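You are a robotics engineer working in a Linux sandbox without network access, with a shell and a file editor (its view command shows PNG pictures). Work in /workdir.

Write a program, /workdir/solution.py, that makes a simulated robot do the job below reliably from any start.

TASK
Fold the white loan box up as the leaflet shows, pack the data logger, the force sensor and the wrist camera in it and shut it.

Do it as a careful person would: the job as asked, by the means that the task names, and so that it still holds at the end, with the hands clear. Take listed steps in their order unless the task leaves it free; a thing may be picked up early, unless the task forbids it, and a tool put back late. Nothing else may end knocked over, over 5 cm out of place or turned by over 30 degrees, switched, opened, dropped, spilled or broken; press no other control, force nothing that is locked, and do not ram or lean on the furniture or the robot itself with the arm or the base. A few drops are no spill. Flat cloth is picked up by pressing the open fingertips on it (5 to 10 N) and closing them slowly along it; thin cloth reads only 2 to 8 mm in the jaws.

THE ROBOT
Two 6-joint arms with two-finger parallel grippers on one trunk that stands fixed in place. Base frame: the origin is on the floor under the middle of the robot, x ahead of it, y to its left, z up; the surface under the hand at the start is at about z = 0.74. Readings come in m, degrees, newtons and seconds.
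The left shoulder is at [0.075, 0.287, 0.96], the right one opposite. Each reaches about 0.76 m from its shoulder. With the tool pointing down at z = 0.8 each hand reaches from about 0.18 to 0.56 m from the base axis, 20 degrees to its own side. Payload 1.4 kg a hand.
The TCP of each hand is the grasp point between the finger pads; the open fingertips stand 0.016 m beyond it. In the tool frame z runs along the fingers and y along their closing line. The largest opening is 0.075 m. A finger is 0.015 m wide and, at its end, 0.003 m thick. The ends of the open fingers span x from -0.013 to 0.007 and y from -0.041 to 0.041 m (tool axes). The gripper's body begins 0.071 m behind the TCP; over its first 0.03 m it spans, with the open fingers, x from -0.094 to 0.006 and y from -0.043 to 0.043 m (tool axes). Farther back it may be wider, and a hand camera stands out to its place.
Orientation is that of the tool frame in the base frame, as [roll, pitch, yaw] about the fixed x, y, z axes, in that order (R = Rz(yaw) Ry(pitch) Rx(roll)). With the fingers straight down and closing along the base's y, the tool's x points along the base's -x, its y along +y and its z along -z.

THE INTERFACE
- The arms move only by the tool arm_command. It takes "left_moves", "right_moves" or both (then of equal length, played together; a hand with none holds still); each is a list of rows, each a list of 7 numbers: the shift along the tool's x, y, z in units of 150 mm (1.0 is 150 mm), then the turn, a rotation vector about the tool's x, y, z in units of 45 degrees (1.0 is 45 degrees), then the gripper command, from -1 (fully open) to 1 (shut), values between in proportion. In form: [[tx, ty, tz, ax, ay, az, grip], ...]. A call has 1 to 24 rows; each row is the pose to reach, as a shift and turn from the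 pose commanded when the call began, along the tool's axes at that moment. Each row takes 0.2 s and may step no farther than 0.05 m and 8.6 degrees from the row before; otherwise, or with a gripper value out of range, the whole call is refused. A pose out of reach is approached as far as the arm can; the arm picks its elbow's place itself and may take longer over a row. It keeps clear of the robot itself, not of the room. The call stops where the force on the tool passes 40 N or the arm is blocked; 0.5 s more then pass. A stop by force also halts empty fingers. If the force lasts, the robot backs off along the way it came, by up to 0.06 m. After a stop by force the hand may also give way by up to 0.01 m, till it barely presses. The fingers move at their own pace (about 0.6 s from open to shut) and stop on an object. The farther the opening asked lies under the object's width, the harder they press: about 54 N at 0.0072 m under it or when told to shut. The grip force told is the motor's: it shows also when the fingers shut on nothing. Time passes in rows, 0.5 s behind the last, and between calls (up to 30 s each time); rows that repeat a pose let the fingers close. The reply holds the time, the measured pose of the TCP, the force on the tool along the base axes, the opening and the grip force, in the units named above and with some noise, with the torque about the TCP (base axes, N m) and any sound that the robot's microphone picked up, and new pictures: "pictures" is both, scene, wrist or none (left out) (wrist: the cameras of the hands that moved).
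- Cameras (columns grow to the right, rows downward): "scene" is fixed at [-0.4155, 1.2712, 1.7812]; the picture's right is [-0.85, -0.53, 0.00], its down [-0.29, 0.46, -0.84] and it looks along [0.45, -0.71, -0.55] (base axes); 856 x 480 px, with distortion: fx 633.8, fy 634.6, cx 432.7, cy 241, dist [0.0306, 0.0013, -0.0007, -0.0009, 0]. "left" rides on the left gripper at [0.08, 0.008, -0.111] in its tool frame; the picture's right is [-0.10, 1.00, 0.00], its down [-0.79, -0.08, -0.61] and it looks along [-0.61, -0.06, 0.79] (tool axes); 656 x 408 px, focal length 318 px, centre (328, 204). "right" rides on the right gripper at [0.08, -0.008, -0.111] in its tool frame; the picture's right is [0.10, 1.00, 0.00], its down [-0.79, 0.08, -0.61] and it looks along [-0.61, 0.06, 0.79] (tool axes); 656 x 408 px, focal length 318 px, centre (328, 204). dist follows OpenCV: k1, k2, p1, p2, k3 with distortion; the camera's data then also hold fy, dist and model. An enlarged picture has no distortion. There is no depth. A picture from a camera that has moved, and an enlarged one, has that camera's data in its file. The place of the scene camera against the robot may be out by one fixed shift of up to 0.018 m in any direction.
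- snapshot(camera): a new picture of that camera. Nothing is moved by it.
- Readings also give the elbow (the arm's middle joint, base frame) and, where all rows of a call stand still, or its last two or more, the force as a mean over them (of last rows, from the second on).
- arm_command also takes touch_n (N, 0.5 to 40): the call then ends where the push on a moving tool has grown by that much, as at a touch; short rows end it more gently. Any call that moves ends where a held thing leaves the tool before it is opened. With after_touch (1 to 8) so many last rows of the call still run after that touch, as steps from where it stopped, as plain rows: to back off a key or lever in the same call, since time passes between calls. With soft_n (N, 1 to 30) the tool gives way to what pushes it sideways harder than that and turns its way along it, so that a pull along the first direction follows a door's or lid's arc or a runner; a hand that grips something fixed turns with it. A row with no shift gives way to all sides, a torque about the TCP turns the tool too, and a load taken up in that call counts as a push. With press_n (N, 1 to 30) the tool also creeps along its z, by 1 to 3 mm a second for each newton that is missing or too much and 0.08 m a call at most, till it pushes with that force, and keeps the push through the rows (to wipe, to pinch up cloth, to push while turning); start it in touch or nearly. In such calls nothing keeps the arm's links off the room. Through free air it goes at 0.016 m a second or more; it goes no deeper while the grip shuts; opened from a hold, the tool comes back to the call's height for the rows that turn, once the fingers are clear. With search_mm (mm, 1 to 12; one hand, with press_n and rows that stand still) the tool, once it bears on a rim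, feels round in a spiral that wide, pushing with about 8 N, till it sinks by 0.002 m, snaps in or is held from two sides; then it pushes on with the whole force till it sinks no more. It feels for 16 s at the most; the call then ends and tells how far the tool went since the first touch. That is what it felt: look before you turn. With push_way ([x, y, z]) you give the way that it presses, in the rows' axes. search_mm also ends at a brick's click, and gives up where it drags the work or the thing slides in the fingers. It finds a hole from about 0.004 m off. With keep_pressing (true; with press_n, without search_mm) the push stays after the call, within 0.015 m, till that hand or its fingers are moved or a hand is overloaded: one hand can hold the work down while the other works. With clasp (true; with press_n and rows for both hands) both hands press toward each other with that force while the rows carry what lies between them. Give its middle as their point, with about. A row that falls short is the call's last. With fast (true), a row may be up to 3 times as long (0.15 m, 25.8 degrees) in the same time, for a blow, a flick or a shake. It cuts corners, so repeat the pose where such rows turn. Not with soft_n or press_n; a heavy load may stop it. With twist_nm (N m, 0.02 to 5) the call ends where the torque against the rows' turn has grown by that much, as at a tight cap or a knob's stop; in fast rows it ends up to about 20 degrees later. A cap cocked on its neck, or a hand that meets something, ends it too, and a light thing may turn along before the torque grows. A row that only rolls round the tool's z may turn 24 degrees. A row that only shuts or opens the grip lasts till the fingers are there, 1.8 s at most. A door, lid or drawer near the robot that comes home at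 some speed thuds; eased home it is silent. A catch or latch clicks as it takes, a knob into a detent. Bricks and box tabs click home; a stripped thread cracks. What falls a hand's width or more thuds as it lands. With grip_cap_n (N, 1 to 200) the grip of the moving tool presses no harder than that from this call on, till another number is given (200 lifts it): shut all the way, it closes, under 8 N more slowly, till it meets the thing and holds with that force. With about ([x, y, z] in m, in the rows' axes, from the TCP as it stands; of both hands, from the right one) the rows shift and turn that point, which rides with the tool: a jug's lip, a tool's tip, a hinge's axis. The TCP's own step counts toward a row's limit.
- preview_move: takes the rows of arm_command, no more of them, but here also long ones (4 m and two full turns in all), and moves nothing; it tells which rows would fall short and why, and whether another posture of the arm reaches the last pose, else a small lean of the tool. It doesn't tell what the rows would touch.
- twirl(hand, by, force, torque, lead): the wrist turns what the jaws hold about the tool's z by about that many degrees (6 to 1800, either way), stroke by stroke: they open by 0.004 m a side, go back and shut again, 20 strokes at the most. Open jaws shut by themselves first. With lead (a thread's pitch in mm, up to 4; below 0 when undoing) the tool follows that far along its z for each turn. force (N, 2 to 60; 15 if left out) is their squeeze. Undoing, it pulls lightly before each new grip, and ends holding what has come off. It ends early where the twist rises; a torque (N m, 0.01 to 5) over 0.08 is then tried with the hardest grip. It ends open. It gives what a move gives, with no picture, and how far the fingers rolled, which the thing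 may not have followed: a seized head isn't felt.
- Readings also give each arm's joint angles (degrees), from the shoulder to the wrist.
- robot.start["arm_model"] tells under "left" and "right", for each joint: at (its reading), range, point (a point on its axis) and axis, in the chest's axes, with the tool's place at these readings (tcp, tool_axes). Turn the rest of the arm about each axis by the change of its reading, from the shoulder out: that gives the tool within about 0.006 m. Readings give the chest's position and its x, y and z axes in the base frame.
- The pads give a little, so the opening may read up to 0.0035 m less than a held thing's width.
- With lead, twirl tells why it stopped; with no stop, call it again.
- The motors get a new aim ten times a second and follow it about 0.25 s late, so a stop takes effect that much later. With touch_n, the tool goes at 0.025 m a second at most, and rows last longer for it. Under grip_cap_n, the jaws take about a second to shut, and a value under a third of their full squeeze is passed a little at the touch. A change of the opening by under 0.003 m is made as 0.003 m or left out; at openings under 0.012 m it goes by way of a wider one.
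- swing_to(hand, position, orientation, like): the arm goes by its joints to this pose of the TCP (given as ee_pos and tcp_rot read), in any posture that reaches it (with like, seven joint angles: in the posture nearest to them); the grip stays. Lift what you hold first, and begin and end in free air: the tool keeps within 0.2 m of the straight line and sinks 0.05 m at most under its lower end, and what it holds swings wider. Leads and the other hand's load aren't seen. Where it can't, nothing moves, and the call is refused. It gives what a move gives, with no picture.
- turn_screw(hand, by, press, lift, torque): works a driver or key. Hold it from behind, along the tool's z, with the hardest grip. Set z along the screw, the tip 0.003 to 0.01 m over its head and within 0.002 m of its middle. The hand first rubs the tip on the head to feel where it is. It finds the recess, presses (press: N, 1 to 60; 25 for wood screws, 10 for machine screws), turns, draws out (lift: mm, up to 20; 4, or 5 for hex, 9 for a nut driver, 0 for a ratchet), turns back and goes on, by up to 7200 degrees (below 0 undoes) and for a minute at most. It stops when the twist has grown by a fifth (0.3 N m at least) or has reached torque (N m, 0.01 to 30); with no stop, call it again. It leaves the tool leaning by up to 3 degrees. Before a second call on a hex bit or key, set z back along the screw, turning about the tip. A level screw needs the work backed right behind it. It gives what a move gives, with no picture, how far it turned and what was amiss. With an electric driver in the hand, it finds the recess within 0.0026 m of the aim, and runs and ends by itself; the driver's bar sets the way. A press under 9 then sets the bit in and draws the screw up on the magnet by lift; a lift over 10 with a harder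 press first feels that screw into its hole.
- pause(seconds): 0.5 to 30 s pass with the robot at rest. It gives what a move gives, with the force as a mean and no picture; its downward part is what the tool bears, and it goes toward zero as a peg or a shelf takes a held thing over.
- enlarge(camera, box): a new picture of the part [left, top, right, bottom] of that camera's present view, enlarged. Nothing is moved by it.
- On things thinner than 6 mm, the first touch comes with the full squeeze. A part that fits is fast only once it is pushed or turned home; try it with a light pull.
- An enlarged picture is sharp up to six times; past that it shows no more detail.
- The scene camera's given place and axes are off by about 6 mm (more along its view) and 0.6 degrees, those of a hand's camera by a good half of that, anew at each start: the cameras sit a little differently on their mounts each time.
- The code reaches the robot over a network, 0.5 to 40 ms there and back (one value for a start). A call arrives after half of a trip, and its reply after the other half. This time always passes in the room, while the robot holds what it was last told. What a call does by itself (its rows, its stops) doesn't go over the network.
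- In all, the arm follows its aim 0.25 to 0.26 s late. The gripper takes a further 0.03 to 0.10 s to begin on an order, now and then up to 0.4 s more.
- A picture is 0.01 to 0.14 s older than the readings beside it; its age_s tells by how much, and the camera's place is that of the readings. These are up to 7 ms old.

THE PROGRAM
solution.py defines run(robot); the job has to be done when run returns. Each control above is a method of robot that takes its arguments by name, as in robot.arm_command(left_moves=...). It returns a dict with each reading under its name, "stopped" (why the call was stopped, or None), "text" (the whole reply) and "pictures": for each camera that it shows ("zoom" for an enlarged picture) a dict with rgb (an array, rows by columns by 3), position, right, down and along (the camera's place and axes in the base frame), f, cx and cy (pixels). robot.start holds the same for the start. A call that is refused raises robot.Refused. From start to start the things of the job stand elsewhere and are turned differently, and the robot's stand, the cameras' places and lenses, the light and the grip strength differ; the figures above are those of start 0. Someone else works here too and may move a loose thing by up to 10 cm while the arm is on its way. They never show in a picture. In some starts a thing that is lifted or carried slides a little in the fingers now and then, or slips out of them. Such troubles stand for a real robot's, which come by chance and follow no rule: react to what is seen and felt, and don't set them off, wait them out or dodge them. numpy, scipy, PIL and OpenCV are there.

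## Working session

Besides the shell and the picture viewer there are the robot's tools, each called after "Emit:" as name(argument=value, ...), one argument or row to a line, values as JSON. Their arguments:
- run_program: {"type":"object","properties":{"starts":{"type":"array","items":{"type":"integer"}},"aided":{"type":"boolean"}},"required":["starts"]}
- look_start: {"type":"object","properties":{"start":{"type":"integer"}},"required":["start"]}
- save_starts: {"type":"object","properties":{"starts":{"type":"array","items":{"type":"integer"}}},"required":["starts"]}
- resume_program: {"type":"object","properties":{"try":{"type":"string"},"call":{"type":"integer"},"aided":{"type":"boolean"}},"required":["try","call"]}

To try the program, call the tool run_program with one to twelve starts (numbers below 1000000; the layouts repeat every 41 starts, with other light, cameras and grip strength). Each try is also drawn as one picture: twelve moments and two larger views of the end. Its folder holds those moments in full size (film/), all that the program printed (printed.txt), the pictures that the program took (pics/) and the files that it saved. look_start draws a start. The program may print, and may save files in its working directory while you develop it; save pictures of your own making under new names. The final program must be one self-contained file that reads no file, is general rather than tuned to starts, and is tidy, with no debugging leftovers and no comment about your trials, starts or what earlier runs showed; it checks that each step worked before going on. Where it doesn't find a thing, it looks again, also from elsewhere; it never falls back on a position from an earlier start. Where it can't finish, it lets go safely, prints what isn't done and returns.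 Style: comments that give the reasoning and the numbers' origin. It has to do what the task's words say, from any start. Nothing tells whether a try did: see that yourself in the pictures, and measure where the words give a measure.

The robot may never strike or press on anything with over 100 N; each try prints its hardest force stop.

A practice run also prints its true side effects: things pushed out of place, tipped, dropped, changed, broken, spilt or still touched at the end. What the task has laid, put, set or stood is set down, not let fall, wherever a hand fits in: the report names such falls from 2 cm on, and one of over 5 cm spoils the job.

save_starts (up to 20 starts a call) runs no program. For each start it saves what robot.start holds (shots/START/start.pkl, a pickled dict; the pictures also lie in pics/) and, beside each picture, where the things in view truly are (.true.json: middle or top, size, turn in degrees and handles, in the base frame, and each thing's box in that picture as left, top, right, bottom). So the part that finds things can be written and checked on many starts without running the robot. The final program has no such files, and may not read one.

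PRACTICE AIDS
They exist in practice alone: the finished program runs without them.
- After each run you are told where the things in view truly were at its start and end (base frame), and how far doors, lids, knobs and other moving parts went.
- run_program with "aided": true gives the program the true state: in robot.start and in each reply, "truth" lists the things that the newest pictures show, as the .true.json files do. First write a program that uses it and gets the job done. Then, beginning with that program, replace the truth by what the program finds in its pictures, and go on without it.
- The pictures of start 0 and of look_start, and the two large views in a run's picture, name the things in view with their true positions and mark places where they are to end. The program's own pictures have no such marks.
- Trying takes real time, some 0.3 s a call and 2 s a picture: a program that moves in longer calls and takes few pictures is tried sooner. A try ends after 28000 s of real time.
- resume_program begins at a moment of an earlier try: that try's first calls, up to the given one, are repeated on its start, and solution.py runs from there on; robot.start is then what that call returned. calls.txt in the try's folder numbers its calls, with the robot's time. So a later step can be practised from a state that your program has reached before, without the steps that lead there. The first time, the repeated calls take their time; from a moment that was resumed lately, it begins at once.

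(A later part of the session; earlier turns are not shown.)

```bash
cd /workdir && wc -l src/* dev/* && cat src/a_head.py src/b_arm.py
```

```text
    69 src/a_head.py
   152 src/b_arm.py
    44 src/c_rig.py
    69 src/d_model.py
   141 src/e_view.py
    41 dev/aid.py
    59 dev/base0.py
   244 dev/cal1.pkl
    16 dev/cal1.py
    36 dev/cal2.py
     2 dev/calconst.py
    20 dev/col.py
   113 dev/ctl0.py
    54 dev/dry.py
    19 dev/e1.py
    26 dev/e10.py
    10 dev/e11.py
    17 dev/e12.py
     8 dev/e13.py
    17 dev/e14.py
    29 dev/e15.py
    26 dev/e16.py
     2 dev/e17.py
     9 dev/e18.py
    10 dev/e19.py
    21 dev/e2.py
    25 dev/e20.py
    24 dev/e3.py
    16 dev/e4.py
    28 dev/e5.py
    25 dev/e6.py
    24 dev/e7.py
    40 dev/e8.py
    34 dev/e9.py
    32 dev/geo1.py
    39 dev/kin.py
    16 dev/kin1.py
     1 dev/last.sh
   467 dev/lay.pkl
    14 dev/lib.py
     1 dev/mk.sh
    12 dev/mont.py
   124 dev/p1.py
    28 dev/plan_view.py
    11 dev/rect.py
     9 dev/showlog.py
     9 dev/t1.py
     7 dev/trueposes.pkl
    52 dev/vis0.py
  2292 total
"""Fold the loan box, pack the three instruments and shut it.

Lengths are in mm, angles in degrees (joints in radians) and forces in N.
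"World" is the robot's base frame with z counted from the table top.
"""
import cv2
import numpy as np
from scipy.spatial.transform import Rotation

TABLE = np.array([0.0, 0.0, 740.0])  # the table top in the base frame, from the task
X, Y, Z = np.eye(3)


class Trouble(Exception):
    """A step did not work as planned."""


def vec(*values):
    return np.array(values, float)


def cs(degrees):
    return np.cos(np.radians(degrees)), np.sin(np.radians(degrees))


def norm(v):
    return float(np.linalg.norm(v))


def wrap(degrees, period=360.0):
    return (degrees + period / 2) % period - period / 2


def expm(rotvec):
    return cv2.Rodrigues(np.array(rotvec, float))[0]


def logm(R):
    return Rotation.from_matrix(R).as_rotvec()


def turn(axis, degrees):
    return expm(np.radians(degrees) * axis)


def stance(azimuth, lean_x=0.0, lean_y=0.0):
    """Fingers down, camera side toward `azimuth`, the hand's body leaning along x and y."""
    return expm(np.radians([-lean_y, lean_x, 0])) @ turn(Z, azimuth) @ np.diag([1.0, -1, -1])


class Frame:
    """An origin and axes in the world."""

    def __init__(self, origin, R):
        self.origin, self.R, self.yaw = origin, R, np.degrees(np.arctan2(R[1, 0], R[0, 0]))

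    def world(self, p):
        return np.asarray(p, float) @ self.R.T + self.origin

    def local(self, p):
        return (np.asarray(p, float) - self.origin) @ self.R


def spot(x, y, yaw=0.0):
    """A frame that lies on the table."""
    return Frame(vec(x, y, 0), turn(Z, yaw))


WORLD = spot(0, 0)


# ---------------------------------------------------------------- arms

# Link sizes and joint ranges as robot.start["arm_model"] gives them.
SHOULDER_OUT, UPPER_ARM, FOREARM, ELBOW_RISE, WRIST_LINK = 20.0, 264.0, 245.0, 60.0, 74.0
TIP = vec(44, 0, 182.2)  # the fingertips from the wrist's centre, in tool axes
TIP_PAST_TCP = 16.0
RANGE = np.radians([[-148, -88, 2, -88, 2, -118], [173, 118, 175, 88, 178, 118]])
OPEN = 75.0
# The joints are springs: N mm per radian, from how far they yield to a measured force.
STIFFNESS = vec(80, 80, 80, 10, 10, 10) * 1000
# Friction stops a joint short of its aim, by this many degrees plus, at shoulder and elbow,
# a share per mm that the wrist overhangs them. Each start refines it (Arm.learn_friction).
FRICTION = vec(0.31, 0.15, 0.25, 0.7, 0.7, 0.6)
FRICTION_PER_MM = vec(0, 0.0029, 0.0021, 0, 0, 0)


class Arm:
    """Kinematics, calibration and queued rows of one arm.

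    Poses are those of the point between the fingertips. The left arm is the right one's mirror image.
    """

    def __init__(self, name, shoulder):
        self.name, self.shoulder = name, shoulder
        self.side = 1 if name == "left" else -1
        self.mirror = np.diag([1.0, -self.side, 1])
        self.frame = WORLD  # the frame in which moves are given
        self.friction_scale = np.ones(6)
        self.gap, self.rows = OPEN, []
        self.calibrate(np.zeros(18))

    def calibrate(self, errors):
        """Joint offsets (6), then shift and tilt of the arm's foot (6) and of its camera (6)."""
        self.errors, self.tilt = errors, expm(errors[9:12])

    def chain(self, q):
        """Nominal tip place and tool axes, and a point on and the direction of each joint's axis."""
        swing = expm(q[0] * Z)
        fore = swing @ expm((q[1] + q[2] - np.pi / 2) * Y)
        pitch = fore @ expm(q[3] * Y)
        hand = pitch @ expm((np.pi / 2 - q[4]) * Z)
        R = hand @ expm(q[5] * X) @ [[0, 0, 1], [0, 1, 0], [-1, 0, 0]]
        points = np.cumsum([0 * X, SHOULDER_OUT * swing[:, 0],
                            UPPER_ARM * swing @ [np.sin(q[1]), 0, np.cos(q[1])],
                            fore @ [FOREARM, 0, ELBOW_RISE], WRIST_LINK * pitch[:, 0], 0 * X], 0)
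        axes = np.array([Z, swing[:, 1], swing[:, 1], swing[:, 1], -pitch[:, 2], hand[:, 0]])
        points, R = points @ self.mirror + self.shoulder, self.mirror @ R @ self.mirror
        return points[5] + R @ TIP, R, points, -self.side * axes @ self.mirror

    def solve(self, p, R):
        """Nominal joint angles for a tip pose, and by how many mm the arm could stretch further."""
        wrist = self.mirror @ (p - R @ TIP - self.shoulder)
        q0 = np.arctan2(wrist[1], wrist[0])
        tool = expm(-q0 * Z) @ self.mirror @ R @ self.mirror
        q4, pitch = np.arccos(np.clip(tool[1, 2], -1, 1)), np.arctan2(-tool[2, 2], tool[0, 2])
        out = np.hypot(*wrist[:2]) - SHOULDER_OUT - WRIST_LINK * np.cos(pitch)
        up = wrist[2] + WRIST_LINK * np.sin(pitch)
        span, fore = np.hypot(out, up), np.hypot(FOREARM, ELBOW_RISE)
        q1 = np.arctan2(out, up) - np.arccos(
            np.clip((UPPER_ARM ** 2 + span ** 2 - fore ** 2) / (2 * UPPER_ARM * span), -1, 1))
        slope = np.arctan2(UPPER_ARM * np.cos(q1) - up, out - UPPER_ARM * np.sin(q1))
        slope += np.arctan2(ELBOW_RISE, FOREARM)
        x = expm((q4 - np.pi / 2) * Z) @ expm(-pitch * Y) @ tool[:, 0]
        q = vec(q0, q1, slope - q1 + np.pi / 2, pitch - slope, q4, np.arctan2(x[1], -x[2]))
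        return q, UPPER_ARM + fore - span

    def pose(self, q):
        """Where the tip truly is when the joints read q."""
        p, R = self.chain(q + self.errors[:6])[:2]
        return self.shoulder + self.tilt @ (p - self.shoulder) + self.errors[6:9], self.tilt @ R

    def joints(self, p, R):
        """The readings that truly put the tip at a world pose, and the room left, in degrees or mm."""
        p = self.shoulder + self.tilt.T @ (p - self.errors[6:9] - self.shoulder)
        q, stretch = self.solve(p, self.tilt.T @ R)
        q = q - self.errors[:6]
        return q, min(stretch, np.degrees(np.minimum(q - RANGE[0], RANGE[1] - q)).min())

    def read(self, reply):
        """Take the joint angles from the pose readings, which are finer than those of the joints."""
        R = Rotation.from_euler("xyz", reply[self.name + "_tcp_rot"], degrees=True).as_matrix()
        p = 1000 * np.array(reply[self.name + "_ee_pos"]) - TABLE + TIP_PAST_TCP * R[:, 2]
        self.measured = self.solve(p, R)[0]
        self.opening = 1000 * reply[self.name + "_opening"]
        self.force = np.array(reply[self.name + "_contact_force"])

    def tip(self):
        """The measured tip, in the arm's present frame."""
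        return self.frame.local(self.pose(self.measured)[0])

    def restart(self, aim):
        """Drop what is queued and plan on from the motors' present aim."""
        self.q = self.aim = self.sent = aim
        self.slack, self.push, self.rows = np.zeros(6), np.zeros(3), []

    def accept(self):
        """Plan on from where the tip has got to, such as a surface that it has met."""
        self.q, self.slack = self.measured, np.zeros(6)

    def friction(self, q):
        points = self.chain(q)[2]
        overhang = np.linalg.norm((points[5] - points)[:, :2], axis=1)
        return np.radians(FRICTION + FRICTION_PER_MM * overhang) * self.friction_scale

    def learn_friction(self):
        """After a free move, joints that were dragged to the end show how far they trail."""
        expected = self.friction(self.q)
        ratio = (self.sent - self.measured) * np.sign(self.slack) / expected
        dragged = np.abs(self.slack) > 0.99 * expected
        self.friction_scale[dragged] *= np.clip(ratio[dragged], 0.5, 2) ** 0.25

    def queue(self, q, gap, push):
        """Aim past q by what friction holds back and by what makes the tip push as asked."""
        _, _, points, axes = chain = self.chain(q)
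        limit = self.friction(q)
        # The lead swings over eight times as fast as the joint turns back, so it stalls little.
        self.slack = np.clip(self.slack + 8 * (q - self.q), -limit, limit)
        aim = q + self.slack + np.cross(axes, chain[0] - points) @ push / STIFFNESS
        (p0, R0), (p1, R1) = self.chain(self.aim)[:2], self.chain(aim)[:2]
        count = int(max(norm(p1 - p0) / 45, np.degrees(norm(logm(R1 @ R0.T))) / 8.2)) + 1  # a row's limits
        self.rows += [(self.aim + (aim - self.aim) * (i + 1) / count, gap, q) for i in range(count)]
        self.q, self.aim, self.gap, self.push = q, aim, gap, push

    def to(self, p=None, R=None, gap=None, push=None, step=12.0, swing=False):
        """Queue a move of `step` mm a row: straight, or joint by joint. What is left out stays."""
        (p0, R0), q0, gap0, push0 = self.pose(self.q), self.q, self.gap, self.push
        p = p0 if p is None else self.frame.world(p)
        R = R0 if R is None else self.frame.R @ R
        gap = gap0 if gap is None else gap
        push = push0 if push is None else self.frame.R @ push
        spin = logm(R @ R0.T)
        count = int(max(norm(p - p0) / step, np.degrees(norm(spin)) / 7, norm(push - push0) / 4)) + 1
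        for t in np.arange(1, count + 1) / count:
            q, room = self.joints(p, R) if swing else self.joints(p0 + (p - p0) * t, expm(spin * t) @ R0)
            if room < 0:
                raise Trouble(f"the {self.name} hand cannot reach {p.round()}")
            self.queue(q0 + (q - q0) * t if swing else q, gap0 + (gap - gap0) * t, push0 + (push - push0) * t)

    def take_rows(self, count):
        """The next rows as arm_command wants them; an arm that has run out holds still."""
        rows = self.rows[:count]
        rows, self.rows = rows + rows[-1:] * (count - len(rows)), self.rows[count:]
        p0, R0 = self.chain(self.sent)[:2]
        moves = []
        for self.sent, gap, _ in rows:
            p, R = self.chain(self.sent)[:2]
            shift = R0.T @ (p - p0 - TIP_PAST_TCP * (R[:, 2] - R0[:, 2]))
            moves.append(np.r_[shift / 150, np.degrees(logm(R0.T @ R)) / 45,
                               np.clip(1 - 2 * gap / OPEN, -1, 1)].tolist())
        return moves
```

```bash
cd /workdir && cat src/c_rig.py src/d_model.py src/e_view.py
```

```text
class Rig:
    """Both arms, and the calls that move them."""

    def __init__(self, robot):
        self.robot = robot
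        self.left, self.right = self.arms = [Arm(name, self.shoulder(name)) for name in ("left", "right")]
        self.note(robot.start)

    def shoulder(self, name):
        points = self.robot.start["arm_model"][name]["point"]
        return 1000 * (vec(*points[0][:2], points[1][2]) + self.robot.start["chest position"]) - TABLE

    def note(self, reply):
        for arm in self.arms:
            arm.read(reply)
        self.reply = reply

    def regain(self, arm):
        """Make the motors' aim known, by naming one a little above the present pose."""
        position = np.array(self.reply[arm.name + "_ee_pos"]) + 0.012 * Z
        orientation = list(self.reply[arm.name + "_tcp_rot"])
        p, R = arm.chain(arm.measured)[:2]
        self.note(self.robot.swing_to(hand=arm.name, position=position.tolist(), orientation=orientation))
        arm.restart(arm.solve(p + 12 * Z, R)[0])

    def play(self, **options):
        """Run what both arms have queued, side by side; returns the replies' text."""
        text = ""
        while any(arm.rows for arm in self.arms):
            moving = [arm for arm in self.arms if arm.rows]
            count = min(24, max(len(arm.rows) for arm in moving))
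            moves = {arm.name + "_moves": arm.take_rows(count) for arm in moving}
            self.note(self.robot.arm_command(**moves, **options))
            text += self.reply["text"]
            if self.reply["stopped"] or "out of reach" in self.reply["text"]:
                for arm in moving:
                    arm.restart(arm.measured)
                raise Trouble(self.reply["stopped"] or "a move fell short")
        return text

    def wait(self, seconds):
        self.note(self.robot.pause(seconds=seconds))


# ---------------------------------------------------------------- the box

def mirrored(half):
    return half + [(-u, v) for u, v in half[::-1]]


# The flat blank, measured in pictures: u across it, away from the robot, v toward the lid, from the
# middle of the base. Each panel has its parent, the foot of its crease and its outline.
CARD, SIDE, END, WALL, LID, WING = 3.0, 86.5, 81.5, 49.2, 153.3, 82.0
PANELS = {
    "base": (None, None, mirrored([(SIDE, -END), (SIDE, END)])),
    "front": ("base", (0, -END), mirrored([(88, -130.7), (88, -END)])),
    "top": ("front", (0, -130.7), mirrored([(84, -137.4), (84, -130.7)])),
    "inner": ("top", (0, -137.4), mirrored([(30.3, -182.6), (31.8, -185.6), (63.7, -185.6), (65, -182.6),
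                                            (81, -182.6), (84, -137.4)])),
    "back": ("base", (0, END), mirrored([(87, END), (87, 130.7)])),
    "lid": ("back", (0, 130.7), mirrored([(83.2, 130.7), (83.2, 284)])),
    "flap": ("lid", (0, 284), mirrored([(77.8, 284), (65.8, 324.3)])),
    "far side": ("base", (SIDE, 0), [(SIDE, -78.3), (135.7, -78.3), (135.7, 78.3), (SIDE, 78.3)]),
    "far front ear": ("far side", (0, -78.3),
                      [(89.8, -136.8), (124, -136.8), (133.8, -117.2), (133.8, -78.3), (89.8, -78.3)]),
    "far back ear": ("far side", (0, 78.3),
                     [(89.8, 78.3), (133.8, 78.3), (133.8, 114.8), (124.3, 134.2), (89.8, 134.2)]),
    "far wing": ("lid", (WING, 0), [(WING, 135.8), (96.5, 142.8), (106.3, 152.2), (115.3, 165.5),
                                    (123.7, 182), (123.7, 261.4), (WING, 276.8)]),
}
PANELS.update({name.replace("far", "near"):
               (parent.replace("far", "near"), (-foot[0], foot[1]), [(-u, v) for u, v in outline[::-1]])
               for name, (parent, foot, outline) in PANELS.items() if "far" in name})


def rim(outline, step=6.0):
    """Points along an outline that runs anticlockwise, and the outward direction at each."""
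    points, normals = [], []
    for a, b in zip(np.array(outline), np.roll(outline, -1, 0)):
        count = int(norm(b - a) / step)
        points += [(*(a + (b - a) * (i + 0.5) / count), CARD / 2) for i in range(count)]
        normals += [np.cross((*(b - a), 0), Z) / norm(b - a)] * count
    return np.array(points), np.array(normals)


RIMS = {name: rim(outline) for name, (_, _, outline) in PANELS.items()}


def panel_frames(frame, folds):
    """Where each panel lies when the creases stand at the angles in `folds` (0 if left out)."""
    frames = {"base": frame}
    for name, (parent, foot, _) in list(PANELS.items())[1:]:
        hinge, R = vec(*foot, CARD / 2), turn(np.cross((*foot, 0), Z) / norm(foot), folds.get(name, 0.0))
        frames[name] = Frame(frames[parent].world(hinge - R @ hinge), frames[parent].R @ R)
    return frames


def edge_points(frames, eye):
    """The rims of those faces of the card that are turned toward `eye`."""
    return np.vstack([frame.world(RIMS[name][0] + np.sign(frame.local(eye)[2]) * CARD / 2 * Z)
                      for name, frame in frames.items()])


def on_blank(points, margin=0.0):
    """Which points, in the blank's frame, lie on the flat blank or within `margin` of it."""
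    outlines = [np.float32(outline) for _, _, outline in PANELS.values()]
    return np.array([any(cv2.pointPolygonTest(outline, (u, v), True) > -margin for outline in outlines)
                     for u, v, _ in points])


FREE_RIM = ~on_blank(np.vstack([points + 6 * normals for points, normals in RIMS.values()]), 2)


# ---------------------------------------------------------------- seeing

def ramp(values, low, high):
    return np.clip((values - low) / (high - low), 0, 1)


def sample(image, pixels):
    """The image at (..., 2) pixel places; 0 outside it."""
    flat = np.float32(pixels).reshape(-1, pixels.shape[-2], 2)
    return cv2.remap(image, flat, None, cv2.INTER_LINEAR).reshape(pixels.shape[:-1])


class View:
    """A hand camera's picture, sorted into green table and white card."""

    def __init__(self, arm, picture):
        self.arm, self.q = arm, arm.measured
        p, R = arm.chain(self.q)[:2]
        axes = np.column_stack([picture[key] for key in ("right", "down", "along")])
        self.mount = Frame((1000 * vec(*picture["position"]) - TABLE - p) @ R, R.T @ expm(logm(axes)))
        self.focal, self.centre = picture["f"], vec(picture["cx"], picture["cy"]) - 0.5
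        rgb = cv2.GaussianBlur(np.float32(picture["rgb"]), (0, 0), 0.8)
        # The gripper's grey body always fills the foot of the picture, and so gives the colour cast.
        rows, columns = rgb.shape[:2]
        grey = rgb[int(0.91 * rows):, int(0.35 * columns):int(0.65 * columns)].mean((0, 1))
        self.rgb = rgb * (grey.mean() / grey)
        red, green, _ = cv2.split(cv2.GaussianBlur(self.rgb, (0, 0), 1.0))
        # The table is 13 to 30 % greener than red, in glare 5 %; card in deep shade still reads 70.
        self.table = ramp(green - red, 1.5 + 0.02 * green, 3 + 0.06 * green)
        self.card = ramp(red, 55, 90) * (1 - self.table)
        self.paleness = 2.5 * self.rgb[..., 0] - 1.5 * self.rgb[..., 1]

    def camera(self):
        (p, R), errors = self.arm.pose(self.q), self.arm.errors
        return Frame(p + R @ (self.mount.origin + errors[12:15]), R @ expm(errors[15:]) @ self.mount.R)

    def project(self, points):
        seen = self.camera().local(points)
        return self.focal * seen[..., :2] / np.maximum(seen[..., 2:], 1.0) + self.centre

    def ground(self, pixels, height=0.0):
        """Where the rays through these pixels meet a level plane."""
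        camera, slopes = self.camera(), (np.asarray(pixels) - self.centre) / self.focal
        rays = slopes @ camera.R[:, :2].T + camera.R[:, 2]
        return camera.origin + rays * (height - camera.origin[2]) / np.minimum(rays[..., 2:], -1e-3)

    def silhouette(self, frames):
        """Which edge points stand against the background here, and their outward way in the picture."""
        points = edge_points(frames, self.camera().origin)
        outward = np.vstack([RIMS[name][1] @ frame.R.T for name, frame in frames.items()])
        along = np.vstack([np.cross(RIMS[name][1], Z) @ frame.R.T for name, frame in frames.items()])
        pixels = self.project(points)
        normals = (self.project(points + along) - pixels)[:, ::-1] * [1, -1]
        normals /= np.linalg.norm(normals, axis=1, keepdims=True) + 1e-9
        normals *= np.sign(np.sum(normals * (self.project(points + outward) - pixels), 1, keepdims=True))
        background = np.ones_like(self.card)
        for name, frame in frames.items():
            for face in (0, CARD):
                corners = self.project(frame.world([(u, v, face) for u, v in PANELS[name][2]]))
                cv2.fillPoly(background, [np.int32(corners.clip(-20000, 20000).round())], 0)
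        keep = sample(background, pixels + 3 * normals) * sample(background, pixels + 8 * normals) > 0.9
        return np.flatnonzero(keep), normals[keep]

    def find_edges(self, pixels, normals, reach):
        """Along each normal, the sharpest step from card to table; also whether there is one."""
        steps = np.arange(-reach, reach + 0.1, 0.25)
        line, normals = pixels[:, None] + steps[:, None] * normals[:, None], normals[:, None]
        # The card's cut edge is dark and shows up to 8 pixels wide, so the green may begin late.
        beyond = np.maximum(sample(self.table, line + 4 * normals), sample(self.table, line + 9 * normals))
        drop = sample(self.paleness, line - normals) - sample(self.paleness, line + normals)
        drop *= beyond * sample(self.card, line - 3 * normals) > 0.3
        return line[np.arange(len(line)), drop.argmax(1)], drop.max(1) > 20


def search(views, frame, folds, span, swing):
    """The best of a grid of places on the table round `frame`, within span mm and swing degrees."""
    frames, best = panel_frames(frame, folds), (-np.inf, frame)
    pitch, step = np.clip(span / 10, 4, 12), np.clip(swing / 4, 2, 6)
    offsets = np.arange(-(span // pitch), span // pitch + 1) * pitch
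    shifts = np.array([(x, y, 0) for x in offsets for y in offsets])
    rims = []
    for view in views:
        outward = np.vstack([RIMS[name][1] @ panel.R.T for name, panel in frames.items()])
        points = edge_points(frames, view.camera().origin)
        keep = view.silhouette(frames)[0] if folds else np.flatnonzero(FREE_RIM)
        rims.append((view, frame.local(points[keep[::2]]), outward[keep[::2]] @ frame.R * (pitch / 2 + 3)))
    for angle in np.arange(-(swing // step), swing // step + 1) * step:
        trial, score = Frame(frame.origin, turn(Z, angle) @ frame.R), np.zeros(len(shifts))
        for view, points, margin in rims:
            if len(points):
                inside, outside = (view.project(trial.world(points + way * margin) + shifts[:, None])
                                   for way in (-1, 1))
                score += np.sum(sample(view.card, inside) * sample(view.table, outside)
                                - sample(view.table, inside), 1)
        score -= 0.002 * np.linalg.norm(shifts, axis=1) + 0.01 * abs(angle)  # of equals, the nearest
        if score.max() > best[0]:
            best = score.max(), Frame(trial.origin + shifts[score.argmax()], trial.R)
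    return best


class Fit:
    """The box's pose, and the angles of the creases in `loose`, that lay its outline on the pictures."""

    def __init__(self, views, frame, folds, lift=1.0, tilt=0.4, loose=(), reaches=(9, 6, 4, 3)):
        self.start, self.given, self.loose = frame, folds, loose
        spread = vec(20, 20, lift, tilt, tilt, 8, *[15] * len(loose))
        x = np.zeros(len(spread))
        for reach in reaches:
            self.match(views, x, reach)
            for _ in range(3):
                misses = self.misses(x)
                slope = np.column_stack([(self.misses(x + 0.01 * d) - misses) / 0.01 for d in np.eye(len(x))])
                weighted = slope.T / (1 + (misses / (reach / 4)) ** 2)
                self.information = weighted @ slope + np.diag(10 / spread ** 2)
                x = x - np.linalg.solve(self.information, weighted @ misses + 10 * x / spread ** 2)
        self.frame, self.folds = self.state(x)
        self.hits = int(np.sum(np.abs(self.misses(x)) < 1.5))
        # Points that find no edge may be hidden, but green inside the outline speaks against the fit.
        self.agreement = self.hits / (self.hits + self.against + 1)

    def state(self, x):
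        folds = {**self.given, **{name: self.given.get(name, 0) + d for name, d in zip(self.loose, x[6:])}}
        return Frame(self.start.origin + x[:3], expm(np.radians(x[3:6])) @ self.start.R), folds

    def match(self, views, x, reach):
        frames, self.matches, self.against = panel_frames(*self.state(x)), [], 0
        for view in views:
            keep, normals = view.silhouette(frames)
            if len(keep):
                pixels = view.project(edge_points(frames, view.camera().origin)[keep])
                edges, found = view.find_edges(pixels, normals, reach)
                self.matches.append((view, keep[found], normals[found], edges[found]))
                self.against += np.sum(sample(view.table, pixels - 4 * normals)[~found] > 0.5)

    def misses(self, x):
        frames = panel_frames(*self.state(x))
        return np.concatenate([[]] + [
            np.sum((view.project(edge_points(frames, view.camera().origin)[keep]) - edges) * normals, 1)
            for view, keep, normals, edges in self.matches])
```

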